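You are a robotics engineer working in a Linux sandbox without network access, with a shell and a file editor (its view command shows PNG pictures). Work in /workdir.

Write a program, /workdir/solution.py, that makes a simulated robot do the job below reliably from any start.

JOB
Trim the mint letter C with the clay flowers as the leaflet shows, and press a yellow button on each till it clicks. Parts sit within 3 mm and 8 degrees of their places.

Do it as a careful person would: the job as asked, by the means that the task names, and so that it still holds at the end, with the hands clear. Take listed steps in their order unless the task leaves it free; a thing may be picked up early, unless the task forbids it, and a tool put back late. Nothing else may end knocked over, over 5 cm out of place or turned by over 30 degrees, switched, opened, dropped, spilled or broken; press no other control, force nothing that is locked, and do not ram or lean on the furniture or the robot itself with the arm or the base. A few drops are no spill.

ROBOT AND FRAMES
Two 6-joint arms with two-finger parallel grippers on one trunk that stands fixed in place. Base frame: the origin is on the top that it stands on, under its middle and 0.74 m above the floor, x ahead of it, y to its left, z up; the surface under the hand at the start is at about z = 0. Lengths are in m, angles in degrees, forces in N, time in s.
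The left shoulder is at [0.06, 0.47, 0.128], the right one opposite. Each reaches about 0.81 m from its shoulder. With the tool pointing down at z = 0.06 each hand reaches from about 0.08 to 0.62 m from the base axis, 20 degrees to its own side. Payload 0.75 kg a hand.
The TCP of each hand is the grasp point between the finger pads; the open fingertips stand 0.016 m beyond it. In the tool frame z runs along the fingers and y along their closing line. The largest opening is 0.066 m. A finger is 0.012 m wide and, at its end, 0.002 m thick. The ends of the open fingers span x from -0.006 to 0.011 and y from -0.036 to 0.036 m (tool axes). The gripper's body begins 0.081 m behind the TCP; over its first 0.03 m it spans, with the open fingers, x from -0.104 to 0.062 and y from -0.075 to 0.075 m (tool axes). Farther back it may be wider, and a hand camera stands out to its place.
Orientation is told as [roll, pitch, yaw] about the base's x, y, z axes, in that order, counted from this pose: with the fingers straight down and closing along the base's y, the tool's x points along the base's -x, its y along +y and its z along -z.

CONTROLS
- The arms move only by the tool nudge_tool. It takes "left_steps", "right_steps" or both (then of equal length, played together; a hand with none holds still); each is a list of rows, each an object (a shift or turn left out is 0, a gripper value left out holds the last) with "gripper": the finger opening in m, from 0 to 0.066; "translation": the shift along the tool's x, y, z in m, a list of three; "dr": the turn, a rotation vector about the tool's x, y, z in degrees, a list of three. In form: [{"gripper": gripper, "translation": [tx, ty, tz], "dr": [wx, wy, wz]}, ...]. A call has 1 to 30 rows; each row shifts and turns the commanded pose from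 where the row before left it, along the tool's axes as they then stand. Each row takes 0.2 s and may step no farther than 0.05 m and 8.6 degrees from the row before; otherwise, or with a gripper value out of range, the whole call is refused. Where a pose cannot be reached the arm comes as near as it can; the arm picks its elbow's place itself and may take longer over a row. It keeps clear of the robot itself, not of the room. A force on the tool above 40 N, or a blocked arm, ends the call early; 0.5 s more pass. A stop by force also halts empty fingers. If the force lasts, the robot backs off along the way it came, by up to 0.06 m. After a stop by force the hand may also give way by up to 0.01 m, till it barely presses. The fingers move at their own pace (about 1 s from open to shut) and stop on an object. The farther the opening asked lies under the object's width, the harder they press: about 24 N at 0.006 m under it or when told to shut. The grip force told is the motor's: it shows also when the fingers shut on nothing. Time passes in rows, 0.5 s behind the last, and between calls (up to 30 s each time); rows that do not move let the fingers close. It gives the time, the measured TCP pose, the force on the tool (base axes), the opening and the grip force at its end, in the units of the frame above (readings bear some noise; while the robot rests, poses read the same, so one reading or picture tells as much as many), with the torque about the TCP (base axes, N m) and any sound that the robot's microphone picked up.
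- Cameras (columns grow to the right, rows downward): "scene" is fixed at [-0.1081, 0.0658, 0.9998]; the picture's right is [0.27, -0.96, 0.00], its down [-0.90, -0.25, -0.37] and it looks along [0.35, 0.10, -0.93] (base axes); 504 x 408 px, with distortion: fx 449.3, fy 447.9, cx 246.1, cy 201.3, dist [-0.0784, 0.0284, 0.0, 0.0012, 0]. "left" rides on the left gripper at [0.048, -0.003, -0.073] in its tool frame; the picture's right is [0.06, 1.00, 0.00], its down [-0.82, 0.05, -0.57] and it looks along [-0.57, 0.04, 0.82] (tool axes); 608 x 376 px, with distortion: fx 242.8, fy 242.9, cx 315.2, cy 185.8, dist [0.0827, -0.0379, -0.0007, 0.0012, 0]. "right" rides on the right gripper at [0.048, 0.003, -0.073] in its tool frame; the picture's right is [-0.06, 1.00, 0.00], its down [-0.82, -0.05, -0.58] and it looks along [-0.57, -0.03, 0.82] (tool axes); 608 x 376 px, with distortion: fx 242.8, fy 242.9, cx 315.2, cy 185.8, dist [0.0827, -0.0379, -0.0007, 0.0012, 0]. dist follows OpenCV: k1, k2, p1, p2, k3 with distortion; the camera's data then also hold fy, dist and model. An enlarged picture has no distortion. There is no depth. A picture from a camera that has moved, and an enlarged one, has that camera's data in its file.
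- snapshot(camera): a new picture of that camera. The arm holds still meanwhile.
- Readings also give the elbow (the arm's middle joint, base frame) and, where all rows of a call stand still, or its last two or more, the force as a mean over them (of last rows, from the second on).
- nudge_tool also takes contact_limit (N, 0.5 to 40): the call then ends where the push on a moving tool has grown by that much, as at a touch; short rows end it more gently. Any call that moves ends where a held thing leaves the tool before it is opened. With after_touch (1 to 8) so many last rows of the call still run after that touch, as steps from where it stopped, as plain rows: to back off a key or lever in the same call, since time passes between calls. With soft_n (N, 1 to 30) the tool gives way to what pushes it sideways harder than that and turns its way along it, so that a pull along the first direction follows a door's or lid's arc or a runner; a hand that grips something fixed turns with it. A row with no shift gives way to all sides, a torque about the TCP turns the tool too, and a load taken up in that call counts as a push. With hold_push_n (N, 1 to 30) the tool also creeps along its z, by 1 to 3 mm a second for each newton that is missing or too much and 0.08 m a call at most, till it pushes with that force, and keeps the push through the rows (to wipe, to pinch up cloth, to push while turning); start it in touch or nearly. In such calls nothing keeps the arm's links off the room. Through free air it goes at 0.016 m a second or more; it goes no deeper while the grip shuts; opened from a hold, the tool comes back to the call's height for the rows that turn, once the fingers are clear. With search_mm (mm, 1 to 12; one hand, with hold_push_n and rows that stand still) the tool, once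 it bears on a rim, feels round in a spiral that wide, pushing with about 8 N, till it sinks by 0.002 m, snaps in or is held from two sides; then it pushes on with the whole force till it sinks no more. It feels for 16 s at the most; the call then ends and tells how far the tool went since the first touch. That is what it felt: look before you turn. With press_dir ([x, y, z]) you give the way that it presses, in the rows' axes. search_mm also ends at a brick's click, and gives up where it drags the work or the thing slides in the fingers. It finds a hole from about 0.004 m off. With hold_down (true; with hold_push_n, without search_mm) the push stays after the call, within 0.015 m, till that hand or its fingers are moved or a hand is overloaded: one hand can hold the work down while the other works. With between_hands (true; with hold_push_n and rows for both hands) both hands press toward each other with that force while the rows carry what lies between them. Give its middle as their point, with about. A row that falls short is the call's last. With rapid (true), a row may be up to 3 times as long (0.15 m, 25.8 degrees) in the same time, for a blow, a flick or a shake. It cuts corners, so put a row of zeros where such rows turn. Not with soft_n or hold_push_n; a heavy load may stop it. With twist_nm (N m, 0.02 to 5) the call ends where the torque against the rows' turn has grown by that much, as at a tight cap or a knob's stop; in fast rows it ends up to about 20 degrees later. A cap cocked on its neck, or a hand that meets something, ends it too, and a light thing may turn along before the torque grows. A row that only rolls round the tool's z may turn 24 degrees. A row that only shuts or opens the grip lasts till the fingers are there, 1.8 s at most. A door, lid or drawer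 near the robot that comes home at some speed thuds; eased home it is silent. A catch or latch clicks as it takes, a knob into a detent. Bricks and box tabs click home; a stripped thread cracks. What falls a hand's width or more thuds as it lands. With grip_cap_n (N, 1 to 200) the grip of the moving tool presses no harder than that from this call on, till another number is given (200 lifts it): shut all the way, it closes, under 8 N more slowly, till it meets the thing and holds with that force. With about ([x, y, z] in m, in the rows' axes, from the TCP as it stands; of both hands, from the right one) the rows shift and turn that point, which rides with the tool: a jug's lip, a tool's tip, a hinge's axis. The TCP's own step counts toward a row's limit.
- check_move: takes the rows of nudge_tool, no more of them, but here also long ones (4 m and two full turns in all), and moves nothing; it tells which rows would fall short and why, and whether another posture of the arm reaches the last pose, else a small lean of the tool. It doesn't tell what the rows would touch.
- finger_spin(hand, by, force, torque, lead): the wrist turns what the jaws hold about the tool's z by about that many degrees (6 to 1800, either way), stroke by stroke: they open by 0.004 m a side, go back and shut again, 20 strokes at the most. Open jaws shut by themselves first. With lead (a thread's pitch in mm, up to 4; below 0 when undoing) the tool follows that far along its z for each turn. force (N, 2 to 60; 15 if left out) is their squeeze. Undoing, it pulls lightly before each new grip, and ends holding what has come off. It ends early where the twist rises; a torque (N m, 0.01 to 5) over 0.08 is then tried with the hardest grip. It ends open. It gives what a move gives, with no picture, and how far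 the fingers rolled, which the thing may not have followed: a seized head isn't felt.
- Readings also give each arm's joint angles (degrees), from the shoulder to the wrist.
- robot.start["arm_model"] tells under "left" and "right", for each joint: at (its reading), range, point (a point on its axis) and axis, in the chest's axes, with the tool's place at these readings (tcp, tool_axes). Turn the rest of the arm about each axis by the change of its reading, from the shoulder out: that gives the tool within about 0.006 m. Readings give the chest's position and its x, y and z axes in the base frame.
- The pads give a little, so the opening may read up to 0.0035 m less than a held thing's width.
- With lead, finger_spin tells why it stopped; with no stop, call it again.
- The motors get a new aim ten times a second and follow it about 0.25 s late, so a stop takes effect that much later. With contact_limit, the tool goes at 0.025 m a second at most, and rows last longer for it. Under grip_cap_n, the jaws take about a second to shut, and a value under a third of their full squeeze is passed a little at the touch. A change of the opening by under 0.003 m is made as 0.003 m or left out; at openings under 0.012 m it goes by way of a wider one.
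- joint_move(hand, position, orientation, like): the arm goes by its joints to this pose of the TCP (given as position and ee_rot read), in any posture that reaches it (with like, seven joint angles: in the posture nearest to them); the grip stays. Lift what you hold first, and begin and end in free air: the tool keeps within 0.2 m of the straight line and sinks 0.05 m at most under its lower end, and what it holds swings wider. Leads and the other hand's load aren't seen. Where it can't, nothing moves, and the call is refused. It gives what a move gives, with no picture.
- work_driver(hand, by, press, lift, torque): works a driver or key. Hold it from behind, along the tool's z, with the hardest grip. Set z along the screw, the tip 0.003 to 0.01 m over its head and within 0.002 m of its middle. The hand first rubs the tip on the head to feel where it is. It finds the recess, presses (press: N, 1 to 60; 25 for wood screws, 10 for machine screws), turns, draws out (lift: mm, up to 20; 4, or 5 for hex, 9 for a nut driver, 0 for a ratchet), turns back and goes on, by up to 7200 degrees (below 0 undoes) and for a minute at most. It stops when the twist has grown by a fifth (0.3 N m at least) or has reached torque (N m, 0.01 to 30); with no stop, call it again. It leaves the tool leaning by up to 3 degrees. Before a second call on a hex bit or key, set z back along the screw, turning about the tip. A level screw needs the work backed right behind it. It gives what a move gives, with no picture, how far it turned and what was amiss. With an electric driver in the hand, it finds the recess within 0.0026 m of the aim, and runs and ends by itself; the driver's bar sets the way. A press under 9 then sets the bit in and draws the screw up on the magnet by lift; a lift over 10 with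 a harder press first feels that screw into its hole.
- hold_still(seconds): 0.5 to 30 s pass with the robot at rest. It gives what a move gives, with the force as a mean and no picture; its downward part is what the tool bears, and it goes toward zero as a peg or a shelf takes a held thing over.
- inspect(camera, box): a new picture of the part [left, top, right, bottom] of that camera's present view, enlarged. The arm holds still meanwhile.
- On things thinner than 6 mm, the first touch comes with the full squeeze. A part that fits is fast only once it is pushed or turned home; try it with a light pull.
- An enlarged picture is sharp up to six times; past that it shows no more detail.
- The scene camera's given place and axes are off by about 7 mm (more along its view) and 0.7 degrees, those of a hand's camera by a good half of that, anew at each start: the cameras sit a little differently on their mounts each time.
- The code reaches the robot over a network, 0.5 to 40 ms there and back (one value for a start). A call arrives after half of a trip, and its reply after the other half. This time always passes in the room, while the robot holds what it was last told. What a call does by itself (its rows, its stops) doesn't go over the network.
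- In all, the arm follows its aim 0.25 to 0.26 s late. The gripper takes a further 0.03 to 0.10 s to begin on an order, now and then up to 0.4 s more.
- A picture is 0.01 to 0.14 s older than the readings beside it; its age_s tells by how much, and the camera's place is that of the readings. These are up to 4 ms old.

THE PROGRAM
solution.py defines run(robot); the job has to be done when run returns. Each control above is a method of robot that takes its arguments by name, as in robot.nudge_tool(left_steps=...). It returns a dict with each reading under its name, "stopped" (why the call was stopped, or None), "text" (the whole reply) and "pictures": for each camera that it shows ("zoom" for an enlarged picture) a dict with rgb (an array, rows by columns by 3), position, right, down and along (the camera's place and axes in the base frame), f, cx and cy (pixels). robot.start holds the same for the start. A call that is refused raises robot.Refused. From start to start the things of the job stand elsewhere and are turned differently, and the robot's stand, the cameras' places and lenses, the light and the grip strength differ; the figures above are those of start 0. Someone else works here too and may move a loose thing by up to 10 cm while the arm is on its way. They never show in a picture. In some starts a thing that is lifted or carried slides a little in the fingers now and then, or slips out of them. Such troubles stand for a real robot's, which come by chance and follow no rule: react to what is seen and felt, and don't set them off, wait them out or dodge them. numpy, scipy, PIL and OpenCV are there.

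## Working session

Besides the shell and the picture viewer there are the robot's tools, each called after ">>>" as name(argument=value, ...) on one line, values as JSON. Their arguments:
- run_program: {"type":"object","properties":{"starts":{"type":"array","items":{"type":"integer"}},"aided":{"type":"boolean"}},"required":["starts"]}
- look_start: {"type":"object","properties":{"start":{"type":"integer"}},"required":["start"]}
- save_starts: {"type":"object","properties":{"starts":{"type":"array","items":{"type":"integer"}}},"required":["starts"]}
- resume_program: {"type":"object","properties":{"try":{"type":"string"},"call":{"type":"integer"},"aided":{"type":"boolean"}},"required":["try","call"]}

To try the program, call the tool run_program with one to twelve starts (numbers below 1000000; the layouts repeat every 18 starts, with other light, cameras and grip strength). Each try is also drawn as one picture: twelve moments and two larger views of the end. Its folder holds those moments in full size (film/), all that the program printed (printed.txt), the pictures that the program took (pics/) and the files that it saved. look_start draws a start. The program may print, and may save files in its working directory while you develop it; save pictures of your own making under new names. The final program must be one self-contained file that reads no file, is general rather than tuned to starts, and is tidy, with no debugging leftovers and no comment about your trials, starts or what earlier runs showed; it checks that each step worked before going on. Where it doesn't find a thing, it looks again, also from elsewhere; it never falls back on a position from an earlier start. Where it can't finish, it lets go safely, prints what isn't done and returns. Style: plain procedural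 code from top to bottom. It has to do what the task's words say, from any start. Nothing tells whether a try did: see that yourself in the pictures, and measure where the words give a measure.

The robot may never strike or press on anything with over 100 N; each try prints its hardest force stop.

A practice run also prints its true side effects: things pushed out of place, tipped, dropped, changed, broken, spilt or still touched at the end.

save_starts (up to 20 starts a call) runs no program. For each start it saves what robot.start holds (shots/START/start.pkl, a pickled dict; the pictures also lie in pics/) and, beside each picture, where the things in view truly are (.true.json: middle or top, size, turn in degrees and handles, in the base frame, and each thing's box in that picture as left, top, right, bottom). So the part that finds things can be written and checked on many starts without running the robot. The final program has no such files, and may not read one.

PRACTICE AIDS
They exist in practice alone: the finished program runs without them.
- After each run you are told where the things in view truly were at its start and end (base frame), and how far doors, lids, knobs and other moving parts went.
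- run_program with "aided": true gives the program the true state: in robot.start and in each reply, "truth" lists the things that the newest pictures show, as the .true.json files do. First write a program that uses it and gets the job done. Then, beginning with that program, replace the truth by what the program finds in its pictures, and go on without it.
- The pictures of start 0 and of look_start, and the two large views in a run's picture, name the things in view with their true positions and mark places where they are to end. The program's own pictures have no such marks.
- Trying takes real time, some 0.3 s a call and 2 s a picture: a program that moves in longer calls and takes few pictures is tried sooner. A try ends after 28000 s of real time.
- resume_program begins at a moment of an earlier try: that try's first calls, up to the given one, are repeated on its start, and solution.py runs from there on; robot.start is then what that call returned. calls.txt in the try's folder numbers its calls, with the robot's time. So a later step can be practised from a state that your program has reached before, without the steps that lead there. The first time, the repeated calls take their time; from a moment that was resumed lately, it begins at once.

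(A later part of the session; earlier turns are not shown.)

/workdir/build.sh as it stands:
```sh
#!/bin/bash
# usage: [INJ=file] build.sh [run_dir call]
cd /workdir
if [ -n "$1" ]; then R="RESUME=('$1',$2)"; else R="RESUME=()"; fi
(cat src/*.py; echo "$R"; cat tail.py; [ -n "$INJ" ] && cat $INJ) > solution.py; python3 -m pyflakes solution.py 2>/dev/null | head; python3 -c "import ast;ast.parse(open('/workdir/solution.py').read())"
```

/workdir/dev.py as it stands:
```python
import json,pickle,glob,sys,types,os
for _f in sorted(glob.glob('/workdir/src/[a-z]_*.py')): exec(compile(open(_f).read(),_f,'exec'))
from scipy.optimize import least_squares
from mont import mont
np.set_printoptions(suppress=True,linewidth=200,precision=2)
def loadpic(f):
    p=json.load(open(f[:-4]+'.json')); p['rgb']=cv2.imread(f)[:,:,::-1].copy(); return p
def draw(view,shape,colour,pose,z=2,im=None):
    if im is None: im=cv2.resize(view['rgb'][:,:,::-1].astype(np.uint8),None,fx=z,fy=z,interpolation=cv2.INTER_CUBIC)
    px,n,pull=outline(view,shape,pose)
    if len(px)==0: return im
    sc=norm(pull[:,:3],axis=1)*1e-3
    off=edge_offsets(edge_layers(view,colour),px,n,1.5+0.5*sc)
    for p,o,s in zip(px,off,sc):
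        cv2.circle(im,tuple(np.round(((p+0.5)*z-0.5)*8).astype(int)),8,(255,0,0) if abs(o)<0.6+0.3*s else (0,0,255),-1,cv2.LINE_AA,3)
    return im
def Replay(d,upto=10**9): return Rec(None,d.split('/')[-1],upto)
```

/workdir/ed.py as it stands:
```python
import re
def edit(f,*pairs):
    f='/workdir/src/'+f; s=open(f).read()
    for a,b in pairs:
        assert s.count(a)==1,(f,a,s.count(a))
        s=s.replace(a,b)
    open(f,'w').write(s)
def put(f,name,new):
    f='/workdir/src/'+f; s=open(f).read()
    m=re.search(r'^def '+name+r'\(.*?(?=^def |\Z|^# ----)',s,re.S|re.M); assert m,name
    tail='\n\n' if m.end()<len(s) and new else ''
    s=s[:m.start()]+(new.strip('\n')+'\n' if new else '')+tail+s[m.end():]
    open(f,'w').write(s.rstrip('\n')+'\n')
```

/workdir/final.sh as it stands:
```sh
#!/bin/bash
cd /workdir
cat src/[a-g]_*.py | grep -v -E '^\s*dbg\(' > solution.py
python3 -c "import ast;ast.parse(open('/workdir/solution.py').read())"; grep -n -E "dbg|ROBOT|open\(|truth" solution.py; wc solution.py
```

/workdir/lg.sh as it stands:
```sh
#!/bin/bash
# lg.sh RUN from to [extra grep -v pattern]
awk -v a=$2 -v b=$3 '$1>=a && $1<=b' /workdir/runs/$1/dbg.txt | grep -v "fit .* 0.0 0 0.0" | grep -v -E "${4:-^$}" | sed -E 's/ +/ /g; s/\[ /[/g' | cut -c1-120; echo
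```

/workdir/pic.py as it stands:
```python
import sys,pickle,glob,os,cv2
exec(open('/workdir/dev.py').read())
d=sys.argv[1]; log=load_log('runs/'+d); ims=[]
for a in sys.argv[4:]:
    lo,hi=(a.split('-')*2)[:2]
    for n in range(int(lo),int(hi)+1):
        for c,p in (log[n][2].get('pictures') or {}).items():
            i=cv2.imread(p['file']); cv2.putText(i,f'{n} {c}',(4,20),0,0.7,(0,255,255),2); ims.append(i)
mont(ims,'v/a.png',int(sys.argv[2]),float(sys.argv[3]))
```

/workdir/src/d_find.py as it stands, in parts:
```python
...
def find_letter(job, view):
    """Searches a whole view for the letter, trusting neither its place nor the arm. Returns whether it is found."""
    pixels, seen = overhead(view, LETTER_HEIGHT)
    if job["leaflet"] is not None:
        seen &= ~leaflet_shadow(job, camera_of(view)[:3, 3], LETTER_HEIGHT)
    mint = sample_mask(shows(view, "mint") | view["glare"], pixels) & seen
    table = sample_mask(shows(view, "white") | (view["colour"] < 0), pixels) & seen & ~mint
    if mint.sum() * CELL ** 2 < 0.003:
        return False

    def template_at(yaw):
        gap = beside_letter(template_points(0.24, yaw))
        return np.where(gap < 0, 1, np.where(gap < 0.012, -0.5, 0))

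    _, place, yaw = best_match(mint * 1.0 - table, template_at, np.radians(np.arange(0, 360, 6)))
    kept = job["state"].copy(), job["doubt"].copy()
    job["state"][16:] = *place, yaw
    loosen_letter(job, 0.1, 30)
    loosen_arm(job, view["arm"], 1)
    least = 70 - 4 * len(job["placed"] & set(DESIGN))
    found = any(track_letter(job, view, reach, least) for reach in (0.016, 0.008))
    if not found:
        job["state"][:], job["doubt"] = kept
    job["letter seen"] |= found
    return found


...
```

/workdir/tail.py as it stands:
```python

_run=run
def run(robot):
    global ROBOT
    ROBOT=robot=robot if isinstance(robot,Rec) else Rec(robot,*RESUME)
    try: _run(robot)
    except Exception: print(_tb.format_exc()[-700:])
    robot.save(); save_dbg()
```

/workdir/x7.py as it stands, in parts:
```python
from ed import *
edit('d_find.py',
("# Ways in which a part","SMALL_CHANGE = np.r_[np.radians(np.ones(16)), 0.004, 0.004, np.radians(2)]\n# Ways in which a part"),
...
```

View /workdir/v/b.png

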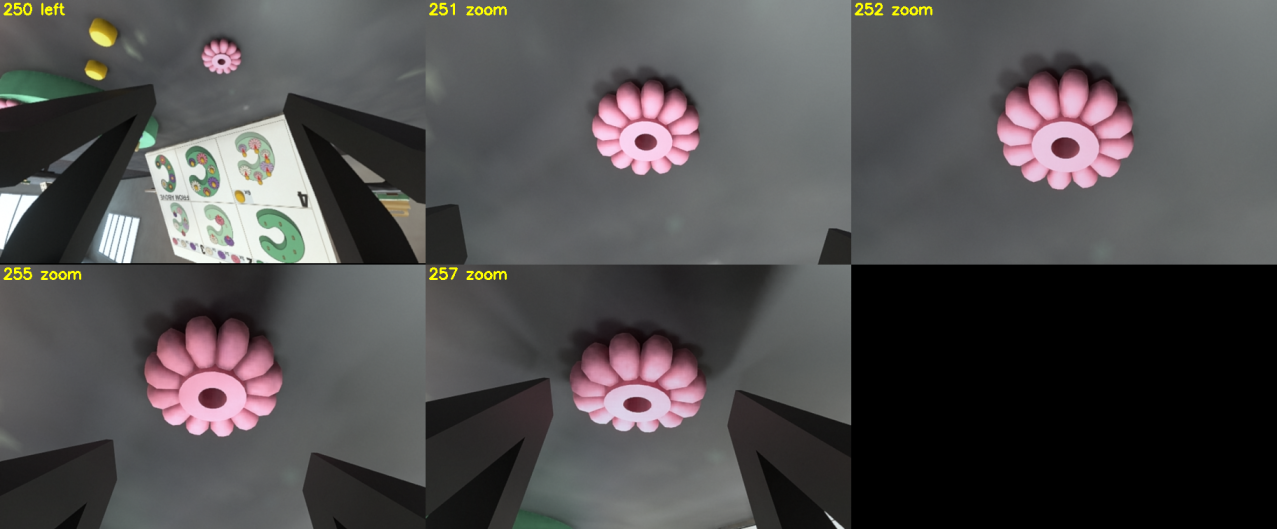

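```bash
cd /workdir && ./build.sh && cp -r src src_030
```

```text
(no output)
```

>>> run_program(starts=[5004,5006,5007,5008,5009,5010,5012,5014,5015,5016,5017,5021], aided=false)

```text
start 5004: the program ran to its end; ended at 702 s after 557 calls; force stops 0; side effects: none; picture: runs/031_start5004/film.png
truly, at the start (base frame, m): pegged cee letter middle [0.35, 0.059, 0.024], turned -90.0 degrees; large clay flower middle [0.285, -0.233, 0.005], turned 111.0 degrees; small clay flower middle [0.429, 0.267, 0.005], turned 32.0 degrees; large clay flower middle [0.182, 0.059, 0.005], turned -80.0 degrees; small clay flower middle [0.313, -0.133, 0.005], turned 3.0 degrees; large clay flower middle [0.079, -0.195, 0.005], turned -42.0 degrees; small clay flower middle [0.197, 0.373, 0.005], turned 74.0 degrees; flower button middle [0.294, -0.059, 0.007], turned 125.0 degrees; flower button middle [0.434, 0.391, 0.007], turned 96.0 degrees; flower button middle [0.486, 0.036, 0.007], turned -67.0 degrees; flower button middle [0.408, -0.086, 0.007], turned 137.0 degrees; flower button middle [0.341, 0.161, 0.007], turned -3.0 degrees; leaflet middle [0.619, 0.056, 0.133], turned -92.0 degrees
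truly, at the end (base frame, m): pegged cee letter middle [0.349, 0.057, 0.024], turned -89.0 degrees; large clay flower middle [0.404, 0.013, 0.036], turned 2.0 degrees; small clay flower middle [0.418, 0.063, 0.036], turned 61.0 degrees; large clay flower middle [0.376, 0.097, 0.036], turned 1.0 degrees; small clay flower middle [0.321, 0.097, 0.036], turned 32.0 degrees; large clay flower middle [0.28, 0.06, 0.036], turned 150.0 degrees; small clay flower middle [0.297, 0.011, 0.036], turned -90.0 degrees; flower button middle [0.418, 0.063, 0.047], turned 162.0 degrees; flower button middle [0.321, 0.097, 0.047], turned -149.0 degrees; flower button middle [0.28, 0.061, 0.047], turned -60.0 degrees; flower button middle [0.297, 0.011, 0.047], turned 103.0 degrees; flower button middle [0.404, 0.013, 0.047], turned -112.0 degrees; flower button middle [0.376, 0.098, 0.047], turned -4.0 degrees

start 5006: the program ran to its end; ended at 741 s after 604 calls; force stops 0; side effects: none; picture: runs/031_start5006/film.png
truly, at the start (base frame, m): pegged cee letter middle [0.264, -0.025, 0.024], turned -91.0 degrees; large clay flower middle [0.184, -0.303, 0.005], turned -112.0 degrees; small clay flower middle [0.223, 0.093, 0.005], turned -73.0 degrees; large clay flower middle [0.111, 0.048, 0.005], turned 39.0 degrees; small clay flower middle [0.416, -0.201, 0.005], turned -55.0 degrees; large clay flower middle [0.17, -0.214, 0.005], turned -8.0 degrees; small clay flower middle [0.079, -0.071, 0.005], turned -152.0 degrees; flower button middle [0.122, 0.25, 0.007], turned 162.0 degrees; flower button middle [0.276, 0.208, 0.007], turned 61.0 degrees; flower button middle [0.17, 0.152, 0.007], turned -110.0 degrees; flower button middle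 [0.108, -0.019, 0.007], turned -50.0 degrees; flower button middle [0.102, -0.274, 0.007], turned 154.0 degrees; flower button middle [0.111, -0.19, 0.007], turned -39.0 degrees; leaflet middle [0.559, 0.024, 0.133], turned -89.0 degrees
truly, at the end (base frame, m): pegged cee letter middle [0.265, -0.019, 0.024], turned -91.0 degrees; large clay flower middle [0.318, -0.064, 0.036], turned 150.0 degrees; small clay flower middle [0.334, -0.015, 0.036], turned -61.0 degrees; large clay flower middle [0.293, 0.021, 0.036], turned 59.0 degrees; small clay flower middle [0.238, 0.022, 0.036], turned 30.0 degrees; large clay flower middle [0.196, -0.012, 0.036], turned 30.0 degrees; small clay flower middle [0.212, -0.063, 0.036], turned 119.0 degrees; flower button middle [0.238, 0.022, 0.047], turned -2.0 degrees; flower button middle [0.294, 0.022, 0.047], turned 177.0 degrees; flower button middle [0.196, -0.012, 0.047], turned 133.0 degrees; flower button middle [0.335, -0.014, 0.047], turned -106.0 degrees; flower button middle [0.318, -0.064, 0.047], turned 13.0 degrees; flower button middle [0.211, -0.063, 0.047], turned 94.0 degrees

start 5007: the program ran to its end; ended at 767 s after 617 calls; force stops 0; side effects: none; picture: runs/031_start5007/film.png
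truly, at the start (base frame, m): pegged cee letter middle [0.311, -0.026, 0.024], turned -91.0 degrees; large clay flower middle [0.471, -0.159, 0.005], turned -23.0 degrees; small clay flower middle [0.121, -0.002, 0.005], turned 21.0 degrees; large clay flower middle [0.195, 0.101, 0.005], turned -4.0 degrees; small clay flower middle [0.437, -0.259, 0.005], turned -59.0 degrees; large clay flower middle [0.194, -0.304, 0.005], turned -134.0 degrees; small clay flower middle [0.347, 0.252, 0.005], turned -17.0 degrees; flower button middle [0.28, 0.083, 0.007], turned -96.0 degrees; flower button middle [0.402, 0.191, 0.007], turned -177.0 degrees; flower button middle [0.256, -0.139, 0.007], turned 71.0 degrees; flower button middle [0.203, -0.161, 0.007], turned -170.0 degrees; flower button middle [0.324, -0.305, 0.007], turned -98.0 degrees; flower button middle [0.291, -0.241, 0.007], turned -137.0 degrees; leaflet middle [0.613, 0.134, 0.133], turned -90.0 degrees
truly, at the end (base frame, m): pegged cee letter middle [0.307, -0.029, 0.024], turned -88.0 degrees; large clay flower middle [0.362, -0.073, 0.036], turned 2.0 degrees; small clay flower middle [0.376, -0.022, 0.036], turned -28.0 degrees; large clay flower middle [0.334, 0.012, 0.036], turned 32.0 degrees; small clay flower middle [0.279, 0.01, 0.036], turned -118.0 degrees; large clay flower middle [0.238, -0.026, 0.036], turned 0.0 degrees; small clay flower middle [0.256, -0.076, 0.036], turned -59.0 degrees; flower button middle [0.334, 0.013, 0.047], turned -73.0 degrees; flower button middle [0.278, 0.011, 0.047], turned 81.0 degrees; flower button middle [0.238, -0.026, 0.047], turned -35.0 degrees; flower button middle [0.377, -0.021, 0.047], turned 161.0 degrees; flower button middle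 [0.362, -0.072, 0.047], turned 155.0 degrees; flower button middle [0.256, -0.076, 0.047], turned 60.0 degrees
Mishap: the small white flower was lost from sight

start 5008: the program ran to its end; ended at 708 s after 580 calls; force stops 0; side effects: none; picture: runs/031_start5008/film.png
truly, at the start (base frame, m): pegged cee letter middle [0.316, -0.067, 0.024], turned -160.0 degrees; large clay flower middle [0.338, -0.352, 0.005], turned -86.0 degrees; small clay flower middle [0.376, 0.235, 0.005], turned 52.0 degrees; large clay flower middle [0.245, 0.203, 0.005], turned 122.0 degrees; small clay flower middle [0.309, -0.231, 0.005], turned -87.0 degrees; large clay flower middle [0.214, -0.339, 0.005], turned -111.0 degrees; small clay flower middle [0.175, 0.007, 0.005], turned -50.0 degrees; flower button middle [0.432, 0.247, 0.007], turned -20.0 degrees; flower button middle [0.146, 0.056, 0.007], turned -11.0 degrees; flower button middle [0.353, 0.089, 0.007], turned 41.0 degrees; flower button middle [0.217, 0.087, 0.007], turned 84.0 degrees; flower button middle [0.163, -0.213, 0.007], turned 77.0 degrees; flower button middle [0.29, -0.278, 0.007], turned -117.0 degrees; leaflet middle [0.583, -0.102, 0.133], turned -85.0 degrees
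truly, at the end (base frame, m): pegged cee letter middle [0.315, -0.067, 0.024], turned -162.0 degrees; large clay flower middle [0.289, -0.131, 0.036], turned 169.0 degrees; small clay flower middle [0.342, -0.132, 0.036], turned -72.0 degrees; large clay flower middle [0.363, -0.081, 0.036], turned 139.0 degrees; small clay flower middle [0.345, -0.028, 0.036], turned -71.0 degrees; large clay flower middle [0.298, 0.0, 0.036], turned -132.0 degrees; small clay flower middle [0.256, -0.03, 0.036], turned -42.0 degrees; flower button middle [0.298, 0.001, 0.047], turned 32.0 degrees; flower button middle [0.362, -0.081, 0.047], turned -104.0 degrees; flower button middle [0.345, -0.028, 0.047], turned 58.0 degrees; flower button middle [0.255, -0.03, 0.047], turned 8.0 degrees; flower button middle [0.342, -0.131, 0.047], turned -56.0 degrees; flower button middle [0.289, -0.132, 0.047], turned 95.0 degrees

start 5009: the program ran to its end; ended at 696 s after 579 calls; force stops 0; side effects: none; picture: runs/031_start5009/film.png
truly, at the start (base frame, m): pegged cee letter middle [0.249, -0.045, 0.024], turned -80.0 degrees; large clay flower middle [0.316, -0.39, 0.005], turned 72.0 degrees; small clay flower middle [0.084, -0.173, 0.005], turned 50.0 degrees; large clay flower middle [0.318, 0.142, 0.005], turned 71.0 degrees; small clay flower middle [0.192, -0.275, 0.005], turned 0.0 degrees; large clay flower middle [0.424, -0.411, 0.005], turned 3.0 degrees; small clay flower middle [0.196, 0.104, 0.005], turned -40.0 degrees; flower button middle [0.252, 0.092, 0.007], turned -35.0 degrees; flower button middle [0.41, 0.11, 0.007], turned -7.0 degrees; flower button middle [0.327, 0.211, 0.007], turned 63.0 degrees; flower button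 middle [0.187, -0.208, 0.007], turned 56.0 degrees; flower button middle [0.391, -0.093, 0.007], turned 64.0 degrees; flower button middle [0.094, -0.308, 0.007], turned -41.0 degrees; leaflet middle [0.588, 0.021, 0.133], turned -86.0 degrees
truly, at the end (base frame, m): pegged cee letter middle [0.25, -0.043, 0.024], turned -80.0 degrees; large clay flower middle [0.31, -0.077, 0.036], turned 10.0 degrees; small clay flower middle [0.317, -0.024, 0.036], turned -20.0 degrees; large clay flower middle [0.27, 0.002, 0.036], turned 100.0 degrees; small clay flower middle [0.216, -0.008, 0.036], turned 41.0 degrees; large clay flower middle [0.182, -0.05, 0.036], turned 161.0 degrees; small clay flower middle [0.205, -0.097, 0.036], turned -80.0 degrees; flower button middle [0.317, -0.025, 0.047], turned -7.0 degrees; flower button middle [0.215, -0.008, 0.047], turned -44.0 degrees; flower button middle [0.27, 0.002, 0.047], turned -139.0 degrees; flower button middle [0.311, -0.077, 0.047], turned -37.0 degrees; flower button middle [0.181, -0.05, 0.047], turned -48.0 degrees; flower button middle [0.206, -0.097, 0.047], turned 94.0 degrees

start 5010: the program ran to its end; ended at 705 s after 558 calls; force stops 0; side effects: none; picture: runs/031_start5010/film.png
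truly, at the start (base frame, m): pegged cee letter middle [0.364, -0.01, 0.024], turned -90.0 degrees; large clay flower middle [0.471, -0.359, 0.005], turned 106.0 degrees; small clay flower middle [0.216, -0.066, 0.005], turned -173.0 degrees; large clay flower middle [0.351, 0.129, 0.005], turned 170.0 degrees; small clay flower middle [0.284, -0.223, 0.005], turned 21.0 degrees; large clay flower middle [0.172, -0.305, 0.005], turned 1.0 degrees; small clay flower middle [0.456, 0.137, 0.005], turned -172.0 degrees; flower button middle [0.394, 0.238, 0.007], turned 177.0 degrees; flower button middle [0.163, 0.164, 0.007], turned 62.0 degrees; flower button middle [0.507, 0.027, 0.007], turned 149.0 degrees; flower button middle [0.197, 0.064, 0.007], turned 85.0 degrees; flower button middle [0.415, -0.205, 0.007], turned 125.0 degrees; flower button middle [0.345, -0.176, 0.007], turned 11.0 degrees; leaflet middle [0.641, -0.066, 0.133], turned -88.0 degrees
truly, at the end (base frame, m): pegged cee letter middle [0.362, -0.01, 0.024], turned -88.0 degrees; large clay flower middle [0.418, -0.052, 0.036], turned 62.0 degrees; small clay flower middle [0.432, -0.001, 0.036], turned -179.0 degrees; large clay flower middle [0.388, 0.032, 0.036], turned -118.0 degrees; small clay flower middle [0.333, 0.03, 0.036], turned 63.0 degrees; large clay flower middle [0.294, -0.007, 0.036], turned 151.0 degrees; small clay flower middle [0.311, -0.057, 0.036], turned 152.0 degrees; flower button middle [0.333, 0.03, 0.047], turned -15.0 degrees; flower button middle [0.432, -0.001, 0.047], turned 179.0 degrees; flower button middle [0.293, -0.007, 0.047], turned -176.0 degrees; flower button middle [0.418, -0.052, 0.047], turned 110.0 degrees; flower button middle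 [0.311, -0.057, 0.047], turned 171.0 degrees

start 5012: the program ran to its end; ended at 876 s after 696 calls; force stops 0; side effects: none; picture: runs/031_start5012/film.png
truly, at the start (base frame, m): pegged cee letter middle [0.341, -0.069, 0.024], turned -102.0 degrees; large clay flower middle [0.435, -0.25, 0.005], turned 53.0 degrees; small clay flower middle [0.276, 0.151, 0.005], turned 27.0 degrees; large clay flower middle [0.346, 0.298, 0.005], turned -46.0 degrees; small clay flower middle [0.173, -0.162, 0.005], turned -27.0 degrees; large clay flower middle [0.112, -0.052, 0.005], turned -38.0 degrees; small clay flower middle [0.469, 0.147, 0.005], turned -163.0 degrees; flower button middle [0.15, 0.14, 0.007], turned 4.0 degrees; flower button middle [0.347, 0.049, 0.007], turned -112.0 degrees; flower button middle [0.427, 0.221, 0.007], turned -31.0 degrees; flower button middle [0.392, 0.148, 0.007], turned 65.0 degrees; flower button middle [0.089, -0.231, 0.007], turned -165.0 degrees; flower button middle [0.316, -0.228, 0.007], turned 66.0 degrees; leaflet middle [0.63, 0.061, 0.133], turned -84.0 degrees
truly, at the end (base frame, m): pegged cee letter middle [0.34, -0.066, 0.024], turned -104.0 degrees; large clay flower middle [0.381, -0.121, 0.036], turned -13.0 degrees; small clay flower middle [0.409, -0.077, 0.036], turned -134.0 degrees; large clay flower middle [0.377, -0.033, 0.036], turned -14.0 degrees; small clay flower middle [0.322, -0.02, 0.036], turned -14.0 degrees; large clay flower middle [0.274, -0.044, 0.036], turned 166.0 degrees; small clay flower middle [0.277, -0.097, 0.036], turned 76.0 degrees; flower button middle [0.274, -0.044, 0.047], turned -152.0 degrees; flower button middle [0.409,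 -0.077, 0.047], turned 128.0 degrees; flower button middle [0.323, -0.02, 0.047], turned 152.0 degrees; flower button middle [0.377, -0.033, 0.047], turned -43.0 degrees; flower button middle [0.381, -0.122, 0.047], turned 50.0 degrees; flower button middle [0.277, -0.097, 0.047], turned -133.0 degrees
Mishap: the small purple flower was lost from sight

start 5014: the program ran to its end; ended at 749 s after 596 calls; force stops 0; side effects: none; picture: runs/031_start5014/film.png
truly, at the start (base frame, m): pegged cee letter middle [0.28, -0.009, 0.024], turned 120.0 degrees; large clay flower middle [0.283, -0.391, 0.005], turned 92.0 degrees; small clay flower middle [0.152, 0.173, 0.005], turned 41.0 degrees; large clay flower middle [0.373, 0.183, 0.005], turned 18.0 degrees; small clay flower middle [0.49, -0.263, 0.005], turned 126.0 degrees; large clay flower middle [0.137, -0.226, 0.005], turned -147.0 degrees; small clay flower middle [0.245, 0.199, 0.005], turned 105.0 degrees; flower button middle [0.228, 0.137, 0.007], turned 21.0 degrees; flower button middle [0.305, 0.167, 0.007], turned 119.0 degrees; flower button middle [0.073, 0.07, 0.007], turned 121.0 degrees; flower button middle [0.064, -0.276, 0.007], turned -46.0 degrees; flower button middle [0.074, -0.061, 0.007], turned -21.0 degrees; flower button middle [0.069, -0.215, 0.007], turned -165.0 degrees; leaflet middle [0.552, 0.022, 0.133], turned -93.0 degrees
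truly, at the end (base frame, m): pegged cee letter middle [0.28, -0.008, 0.024], turned 120.0 degrees; large clay flower middle [0.211, 0.004, 0.036], turned -91.0 degrees; small clay flower middle [0.222, -0.048, 0.036], turned 0.0 degrees; large clay flower middle [0.276, -0.057, 0.036], turned -30.0 degrees; small clay flower middle [0.324, -0.029, 0.036], turned 151.0 degrees; large clay flower middle [0.343, 0.021, 0.036], turned -120.0 degrees; small clay flower middle [0.304, 0.057, 0.036], turned 179.0 degrees; flower button middle [0.342, 0.022, 0.047], turned 76.0 degrees; flower button middle [0.304, 0.057, 0.047], turned -110.0 degrees; flower button middle [0.211, 0.004, 0.047], turned -122.0 degrees; flower button middle [0.276, -0.058, 0.047], turned 134.0 degrees; flower button middle [0.324, -0.03, 0.047], turned -50.0 degrees; flower button middle [0.222, -0.048, 0.047], turned -45.0 degrees

start 5015: the program ran to its end; ended at 832 s after 660 calls; force stops 0; side effects: none; picture: runs/031_start5015/film.png
truly, at the start (base frame, m): pegged cee letter middle [0.365, -0.171, 0.024], turned 5.0 degrees; large clay flower middle [0.247, -0.349, 0.005], turned 87.0 degrees; small clay flower middle [0.322, 0.042, 0.005], turned -87.0 degrees; large clay flower middle [0.335, -0.025, 0.005], turned -88.0 degrees; small clay flower middle [0.331, -0.338, 0.005], turned 95.0 degrees; large clay flower middle [0.419, -0.422, 0.005], turned 22.0 degrees; small clay flower middle [0.321, 0.138, 0.005], turned 150.0 degrees; flower button middle [0.208, 0.059, 0.007], turned -68.0 degrees; flower button middle [0.25, -0.149, 0.007], turned 161.0 degrees; flower button middle [0.367, 0.268, 0.007], turned -179.0 degrees; flower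 button middle [0.217, -0.29, 0.007], turned 74.0 degrees; flower button middle [0.187, -0.076, 0.007], turned -8.0 degrees; flower button middle [0.402, -0.03, 0.007], turned -179.0 degrees; leaflet middle [0.571, -0.043, 0.133], turned -90.0 degrees
truly, at the end (base frame, m): pegged cee letter middle [0.363, -0.17, 0.024], turned 4.0 degrees; large clay flower middle [0.404, -0.114, 0.036], turned -176.0 degrees; small clay flower middle [0.353, -0.101, 0.036], turned -27.0 degrees; large clay flower middle [0.32, -0.145, 0.036], turned 123.0 degrees; small clay flower middle [0.324, -0.2, 0.036], turned -116.0 degrees; large clay flower middle [0.362, -0.239, 0.036], turned -27.0 degrees; small clay flower middle [0.411, -0.221, 0.036], turned 64.0 degrees; flower button middle [0.353, -0.102, 0.047], turned -43.0 degrees; flower button middle [0.411, -0.221, 0.047], turned 76.0 degrees; flower button middle [0.404, -0.114, 0.047], turned -38.0 degrees; flower button middle [0.362, -0.24, 0.047], turned -68.0 degrees; flower button middle [0.324, -0.201, 0.047], turned 114.0 degrees; flower button middle [0.32, -0.145, 0.047], turned 76.0 degrees
Mishap: the large pink flower was lost from sight

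start 5016: the program ran to its end; ended at 707 s after 554 calls; force stops 0; side effects: none; picture: runs/031_start5016/film.png
truly, at the start (base frame, m): pegged cee letter middle [0.309, -0.029, 0.024], turned 15.0 degrees; large clay flower middle [0.273, -0.248, 0.005], turned 6.0 degrees; small clay flower middle [0.159, 0.255, 0.005], turned 4.0 degrees; large clay flower middle [0.305, 0.311, 0.005], turned 136.0 degrees; small clay flower middle [0.292, -0.316, 0.005], turned 110.0 degrees; large clay flower middle [0.148, -0.157, 0.005], turned -67.0 degrees; small clay flower middle [0.407, 0.233, 0.005], turned -165.0 degrees; flower button middle [0.338, 0.121, 0.007], turned 140.0 degrees; flower button middle [0.126, 0.066, 0.007], turned -72.0 degrees; flower button middle [0.238, 0.122, 0.007], turned 46.0 degrees; flower button middle [0.44, 0.022, 0.007], turned 141.0 degrees; flower button middle [0.408, -0.219, 0.007], turned -127.0 degrees; flower button middle [0.053, -0.151, 0.007], turned 67.0 degrees; leaflet middle [0.583, 0.027, 0.133], turned -92.0 degrees
truly, at the end (base frame, m): pegged cee letter middle [0.309, -0.028, 0.024], turned 12.0 degrees; large clay flower middle [0.341, 0.034, 0.036], turned -18.0 degrees; small clay flower middle [0.289, 0.038, 0.036], turned 162.0 degrees; large clay flower middle [0.263, -0.009, 0.036], turned -47.0 degrees; small clay flower middle [0.275, -0.064, 0.036], turned -77.0 degrees; large clay flower middle [0.318, -0.097, 0.036], turned 132.0 degrees; small clay flower middle [0.364, -0.071, 0.036], turned 162.0 degrees; flower button middle [0.342, 0.034, 0.047], turned 163.0 degrees; flower button middle [0.263, -0.009, 0.047], turned 18.0 degrees; flower button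 middle [0.289, 0.039, 0.047], turned -166.0 degrees; flower button middle [0.275, -0.064, 0.047], turned 126.0 degrees; flower button middle [0.318, -0.097, 0.047], turned 62.0 degrees; flower button middle [0.364, -0.071, 0.047], turned -26.0 degrees

start 5017: the program ran to its end; ended at 756 s after 606 calls; force stops 0; side effects: none; picture: runs/031_start5017/film.png
truly, at the start (base frame, m): pegged cee letter middle [0.283, -0.072, 0.024], turned -115.0 degrees; large clay flower middle [0.131, -0.273, 0.005], turned -151.0 degrees; small clay flower middle [0.356, 0.32, 0.005], turned -116.0 degrees; large clay flower middle [0.109, 0.163, 0.005], turned 152.0 degrees; small clay flower middle [0.285, -0.28, 0.005], turned 94.0 degrees; large clay flower middle [0.475, 0.001, 0.005], turned -151.0 degrees; small clay flower middle [0.238, 0.15, 0.005], turned 160.0 degrees; flower button middle [0.493, 0.173, 0.007], turned 20.0 degrees; flower button middle [0.574, 0.204, 0.007], turned 43.0 degrees; flower button middle [0.355, 0.119, 0.007], turned 65.0 degrees; flower button middle [0.506, -0.232, 0.007], turned -88.0 degrees; flower button middle [0.614, -0.304, 0.007], turned 106.0 degrees; flower button middle [0.489, -0.14, 0.007], turned -87.0 degrees; leaflet middle [0.642, -0.044, 0.133], turned -91.0 degrees
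truly, at the end (base frame, m): pegged cee letter middle [0.281, -0.073, 0.024], turned -115.0 degrees; large clay flower middle [0.311, -0.137, 0.036], turned 67.0 degrees; small clay flower middle [0.346, -0.097, 0.036], turned 96.0 degrees; large clay flower middle [0.323, -0.048, 0.036], turned -55.0 degrees; small clay flower middle [0.273, -0.025, 0.036], turned 125.0 degrees; large clay flower middle [0.221, -0.039, 0.036], turned -55.0 degrees; small clay flower middle [0.214, -0.092, 0.036], turned 125.0 degrees; flower button middle [0.221, -0.039, 0.047], turned -21.0 degrees; flower button middle [0.273, -0.025, 0.047], turned 11.0 degrees; flower button middle [0.324, -0.048, 0.047], turned 103.0 degrees; flower button middle [0.347, -0.097, 0.047], turned 42.0 degrees; flower button middle [0.311, -0.137, 0.047], turned 157.0 degrees; flower button middle [0.214, -0.092, 0.047], turned -127.0 degrees

start 5021: the program ran to its end; ended at 886 s after 699 calls; force stops 0; side effects: none; picture: runs/031_start5021/film.png
truly, at the start (base frame, m): pegged cee letter middle [0.351, -0.089, 0.024], turned -100.0 degrees; large clay flower middle [0.379, -0.427, 0.005], turned 104.0 degrees; small clay flower middle [0.379, 0.163, 0.005], turned -12.0 degrees; large clay flower middle [0.065, 0.122, 0.005], turned -20.0 degrees; small clay flower middle [0.152, -0.105, 0.005], turned 118.0 degrees; large clay flower middle [0.308, -0.3, 0.005], turned -24.0 degrees; small clay flower middle [0.214, 0.242, 0.005], turned 79.0 degrees; flower button middle [0.181, 0.177, 0.007], turned 61.0 degrees; flower button middle [0.222, 0.056, 0.007], turned 118.0 degrees; flower button middle [0.092, -0.033, 0.007], turned -76.0 degrees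; flower button middle [0.218, -0.231, 0.007], turned -70.0 degrees; flower button middle [0.232, -0.31, 0.007], turned 111.0 degrees; flower button middle [0.183, -0.208, 0.007], turned 9.0 degrees; leaflet middle [0.605, -0.138, 0.133], turned -92.0 degrees
truly, at the end (base frame, m): pegged cee letter middle [0.35, -0.092, 0.024], turned -102.0 degrees; large clay flower middle [0.393, -0.147, 0.036], turned 48.0 degrees; small clay flower middle [0.419, -0.101, 0.036], turned 107.0 degrees; large clay flower middle [0.386, -0.058, 0.036], turned -41.0 degrees; small clay flower middle [0.332, -0.047, 0.036], turned 137.0 degrees; large clay flower middle [0.284, -0.071, 0.036], turned 108.0 degrees; small clay flower middle [0.289, -0.124, 0.036], turned 18.0 degrees; flower button middle [0.386, -0.058, 0.047], turned -124.0 degrees; flower button middle [0.332, -0.046, 0.047], turned 145.0 degrees; flower button middle [0.284, -0.072, 0.047], turned 104.0 degrees; flower button middle [0.289, -0.124, 0.047], turned 66.0 degrees; flower button middle [0.393, -0.147, 0.047], turned 14.0 degrees; flower button middle [0.419, -0.101, 0.047], turned 62.0 degrees
Mishap: the yellow button was lost from sight
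```

View /workdir/runs/031_start5010/film.png

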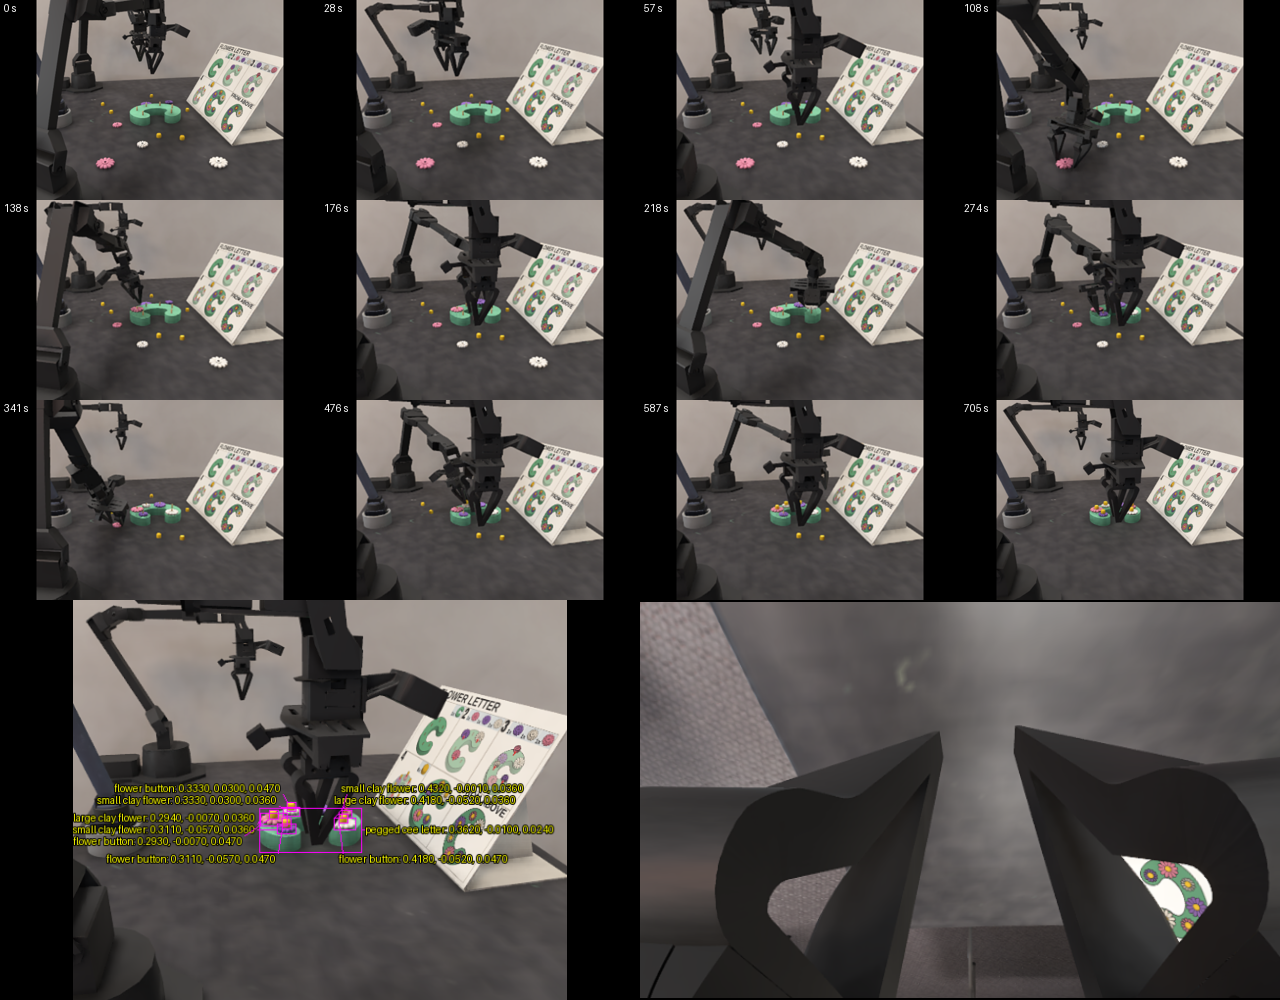

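```bash
cd /workdir && python3 summ.py 031_start5010 | tail -7; python3 summ.py $(ls runs | grep ^031) | grep -E -A1 "==|<<|S\(|RIGHT|\|$" | grep -v -E "^--" | awk '/==|<<|S\(|RIGHT|\|$/{print;n=($0~/<<|\|$/);next} n{print;n=0}'; grep -c REJECT runs/031_*/dbg.txt | tr '\n' ' '
```

```text
254 p1 spi 215,-59 r -32 |.....G Mmm s s s s s S(319 0.96  0.69 -1.52 -0.26 | -1.83  0.75  0.67) s
324 p3 bye 398,242 l 16 |....G Mmm F8! s
367 p2 bye 168,169 l 24 |..G Mmmmmm F8! s
410 p4 bye 200,65 l 16 |...G Mmmmm F8! s
456 p1 bye 511,30 l -32 |..G Mmm F8! s
490 p5 bye 347,-173 r 8 |..G Mmm F8! s
525 p0 bye 416,-203 r 24 |..G Mm F8! s
== 031_start5004
== 031_start5006
== 031_start5007
261 p3 swh 434,-264 r -16 | <<269 the small white flower was lost from sight>>
278 p3 swh 474,-216 r 24 |..G Mmmm s
== 031_start5008
== 031_start5009
== 031_start5010
254 p1 spi 215,-59 r -32 |.....G Mmm s s s s s S(319 0.96  0.69 -1.52 -0.26 | -1.83  0.75  0.67) s
== 031_start5012
149 p0 lwh 236,-161 r 8 |
160 p0 lwh 434,-255 r -8 |..G Mmm s
198 p5 spu 472,141 l -32 | <<206 the small purple flower was lost from sight>>
213 p5 spu 388,97 l 8 relay |...G down
== 031_start5014
== 031_start5015
39 p4 lpi 417,-430 r 0 | <<47 the large pink flower was lost from sight>>
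54 p4 lpi 480,-389 r 16 |...G Mmm s
138 p0 lwh 241,-355 r -8 |..G Mmmmm S(186 0.96 -0.56  1.86 -0.54 |  0.83 -0.46  1.74)
== 031_start5016
== 031_start5017
174 p5 spu 244,143 l 24 |
178 p5 spu 282,89 l -24 |..G Mmm s
== 031_start5021
381 p3 bye 175,171 l 24 | <<389 the yellow button was lost from sight>> s s s s s s
410 p3 bye 214,53 r -16 |...G Mmmm Mmm Mmmm F8 F12! s
runs/031_start5004/dbg.txt:0 runs/031_start5006/dbg.txt:0 runs/031_start5007/dbg.txt:0 runs/031_start5008/dbg.txt:0 runs/031_start5009/dbg.txt:0 runs/031_start5010/dbg.txt:0 runs/031_start5012/dbg.txt:0 runs/031_start5014/dbg.txt:0 runs/031_start5015/dbg.txt:0 runs/031_start5016/dbg.txt:0 runs/031_start5017/dbg.txt:0 runs/031_start5021/dbg.txt:0 
```

```bash
cd /workdir && ./lg.sh 031_start5010 405 411 short; ./lg.sh 031_start5010 550 560 short; python3 pic.py 031_start5010 2 1 409-410 555-557
```

```text
405 press 8 True [0.8, -2.1, 3.0]
409 fit letter 1.0 78 2.9
409 fit small 0.94 90 1.4
409 fit large 1.0 56 2.9
409 fit small 1.0 21 0.1
409 fit large 0.75 72 1.9
409 fit small 0.96 64 1.3
410 sits (2, 'button', 'yellow') 1.0 56 [-0.18 -0.08 -0.06] [-0.19 0.01 1.9 ]
410 PLAN (4, 'button', 'yellow') [200. 65. 0.] left 16.0 None

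550 fit letter 1.0 55 6.0
550 fit large 1.0 54 1.3
550 fit small 1.0 30 1.2
550 fit small 0.9 27 3.3
550 fit large 0.95 42 1.5
550 fit small 0.09 2 0.5
550 offset [0.04 -0.52 1.62] [-0.98 1.09 -0.01]
550 steer [-0. -0. -1.62] [0. 0.17 0. ]
552 press 8 True [2.3, 2.0, 3.9]
556 fit letter 1.0 66 2.7
556 fit large 1.0 57 1.5
556 fit small 1.0 51 1.8
556 fit large 1.0 28 1.2
556 fit small 0.95 42 1.8
556 fit large 0.97 68 1.5
556 fit small 0.0 0 1.0
557 sits (0, 'button', 'yellow') 1.0 56 [0.49 -0.25 -0.73] [-0.27 0.41 1.27]
```

View /workdir/v/a.png

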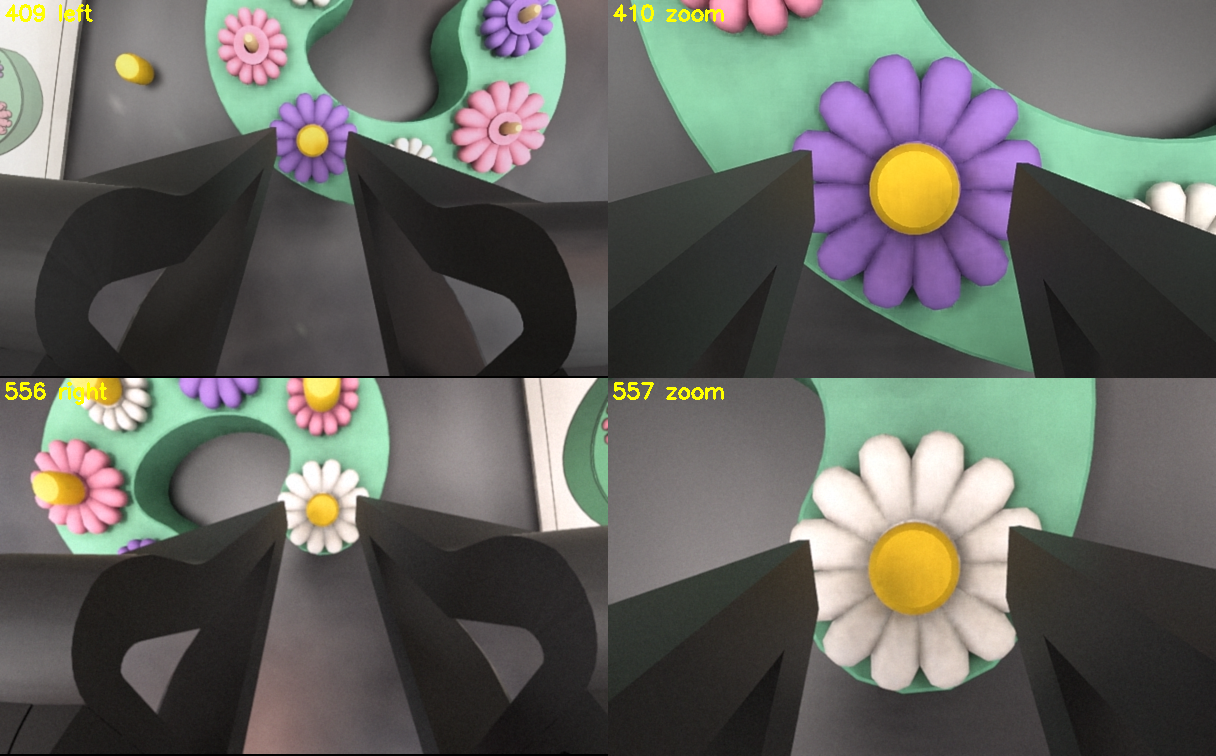

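```bash
cd /workdir && python3 - <<'E'
from ed import *
edit('d_find.py',
('''    """Searches a whole view for the letter, trusting neither its place nor the arm. Returns whether it is found."""
''','''    """Searches a whole view for the letter, trusting neither its place nor the arm. Returns whether it is found.

    Glare may be the letter's top.
    """
'''))
E
./final.sh; awk 'length>120' solution.py; python3 -m pyflakes solution.py; cp solution.py solution_final_v3.py; md5sum solution.py; grep -n "#" solution.py
```

```text
 1491  8853 70114 solution.py
cf3ce773960e5015adb554e80d5ed4ae  solution.py
14:# The leaflet's design, in the order of its steps: peg (counted from the C's upper end), size and colour.
15:# Every flower has a petal pointing the way that the C opens.
38:# ---- Geometry ----
98:# ---- Shapes: edge curves that run anticlockwise round a thing ----
175:# ---- Pictures ----
177:# For each colour: log(red / green) and log(blue / green), and the mix of channels that sets it off best.
303:# ---- Arms ----
488:# ---- Locating things ----
496:# Ways in which a part may lie: its tilt, how many headings to try, and the doubt of both in degrees.
843:# ---- Planning ----
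1045:# ---- Looking round ----
1047:# Bearing (inward) and distance from the shoulder of the points from which an arm looks over the table.
1135:# ---- Handling the parts ----
1137:# How far a held part may have shifted and turned in the fingers, in its own frame, from the likeliest change on.
1345:# ---- The job ----
python3.13: No module named pyflakes
```

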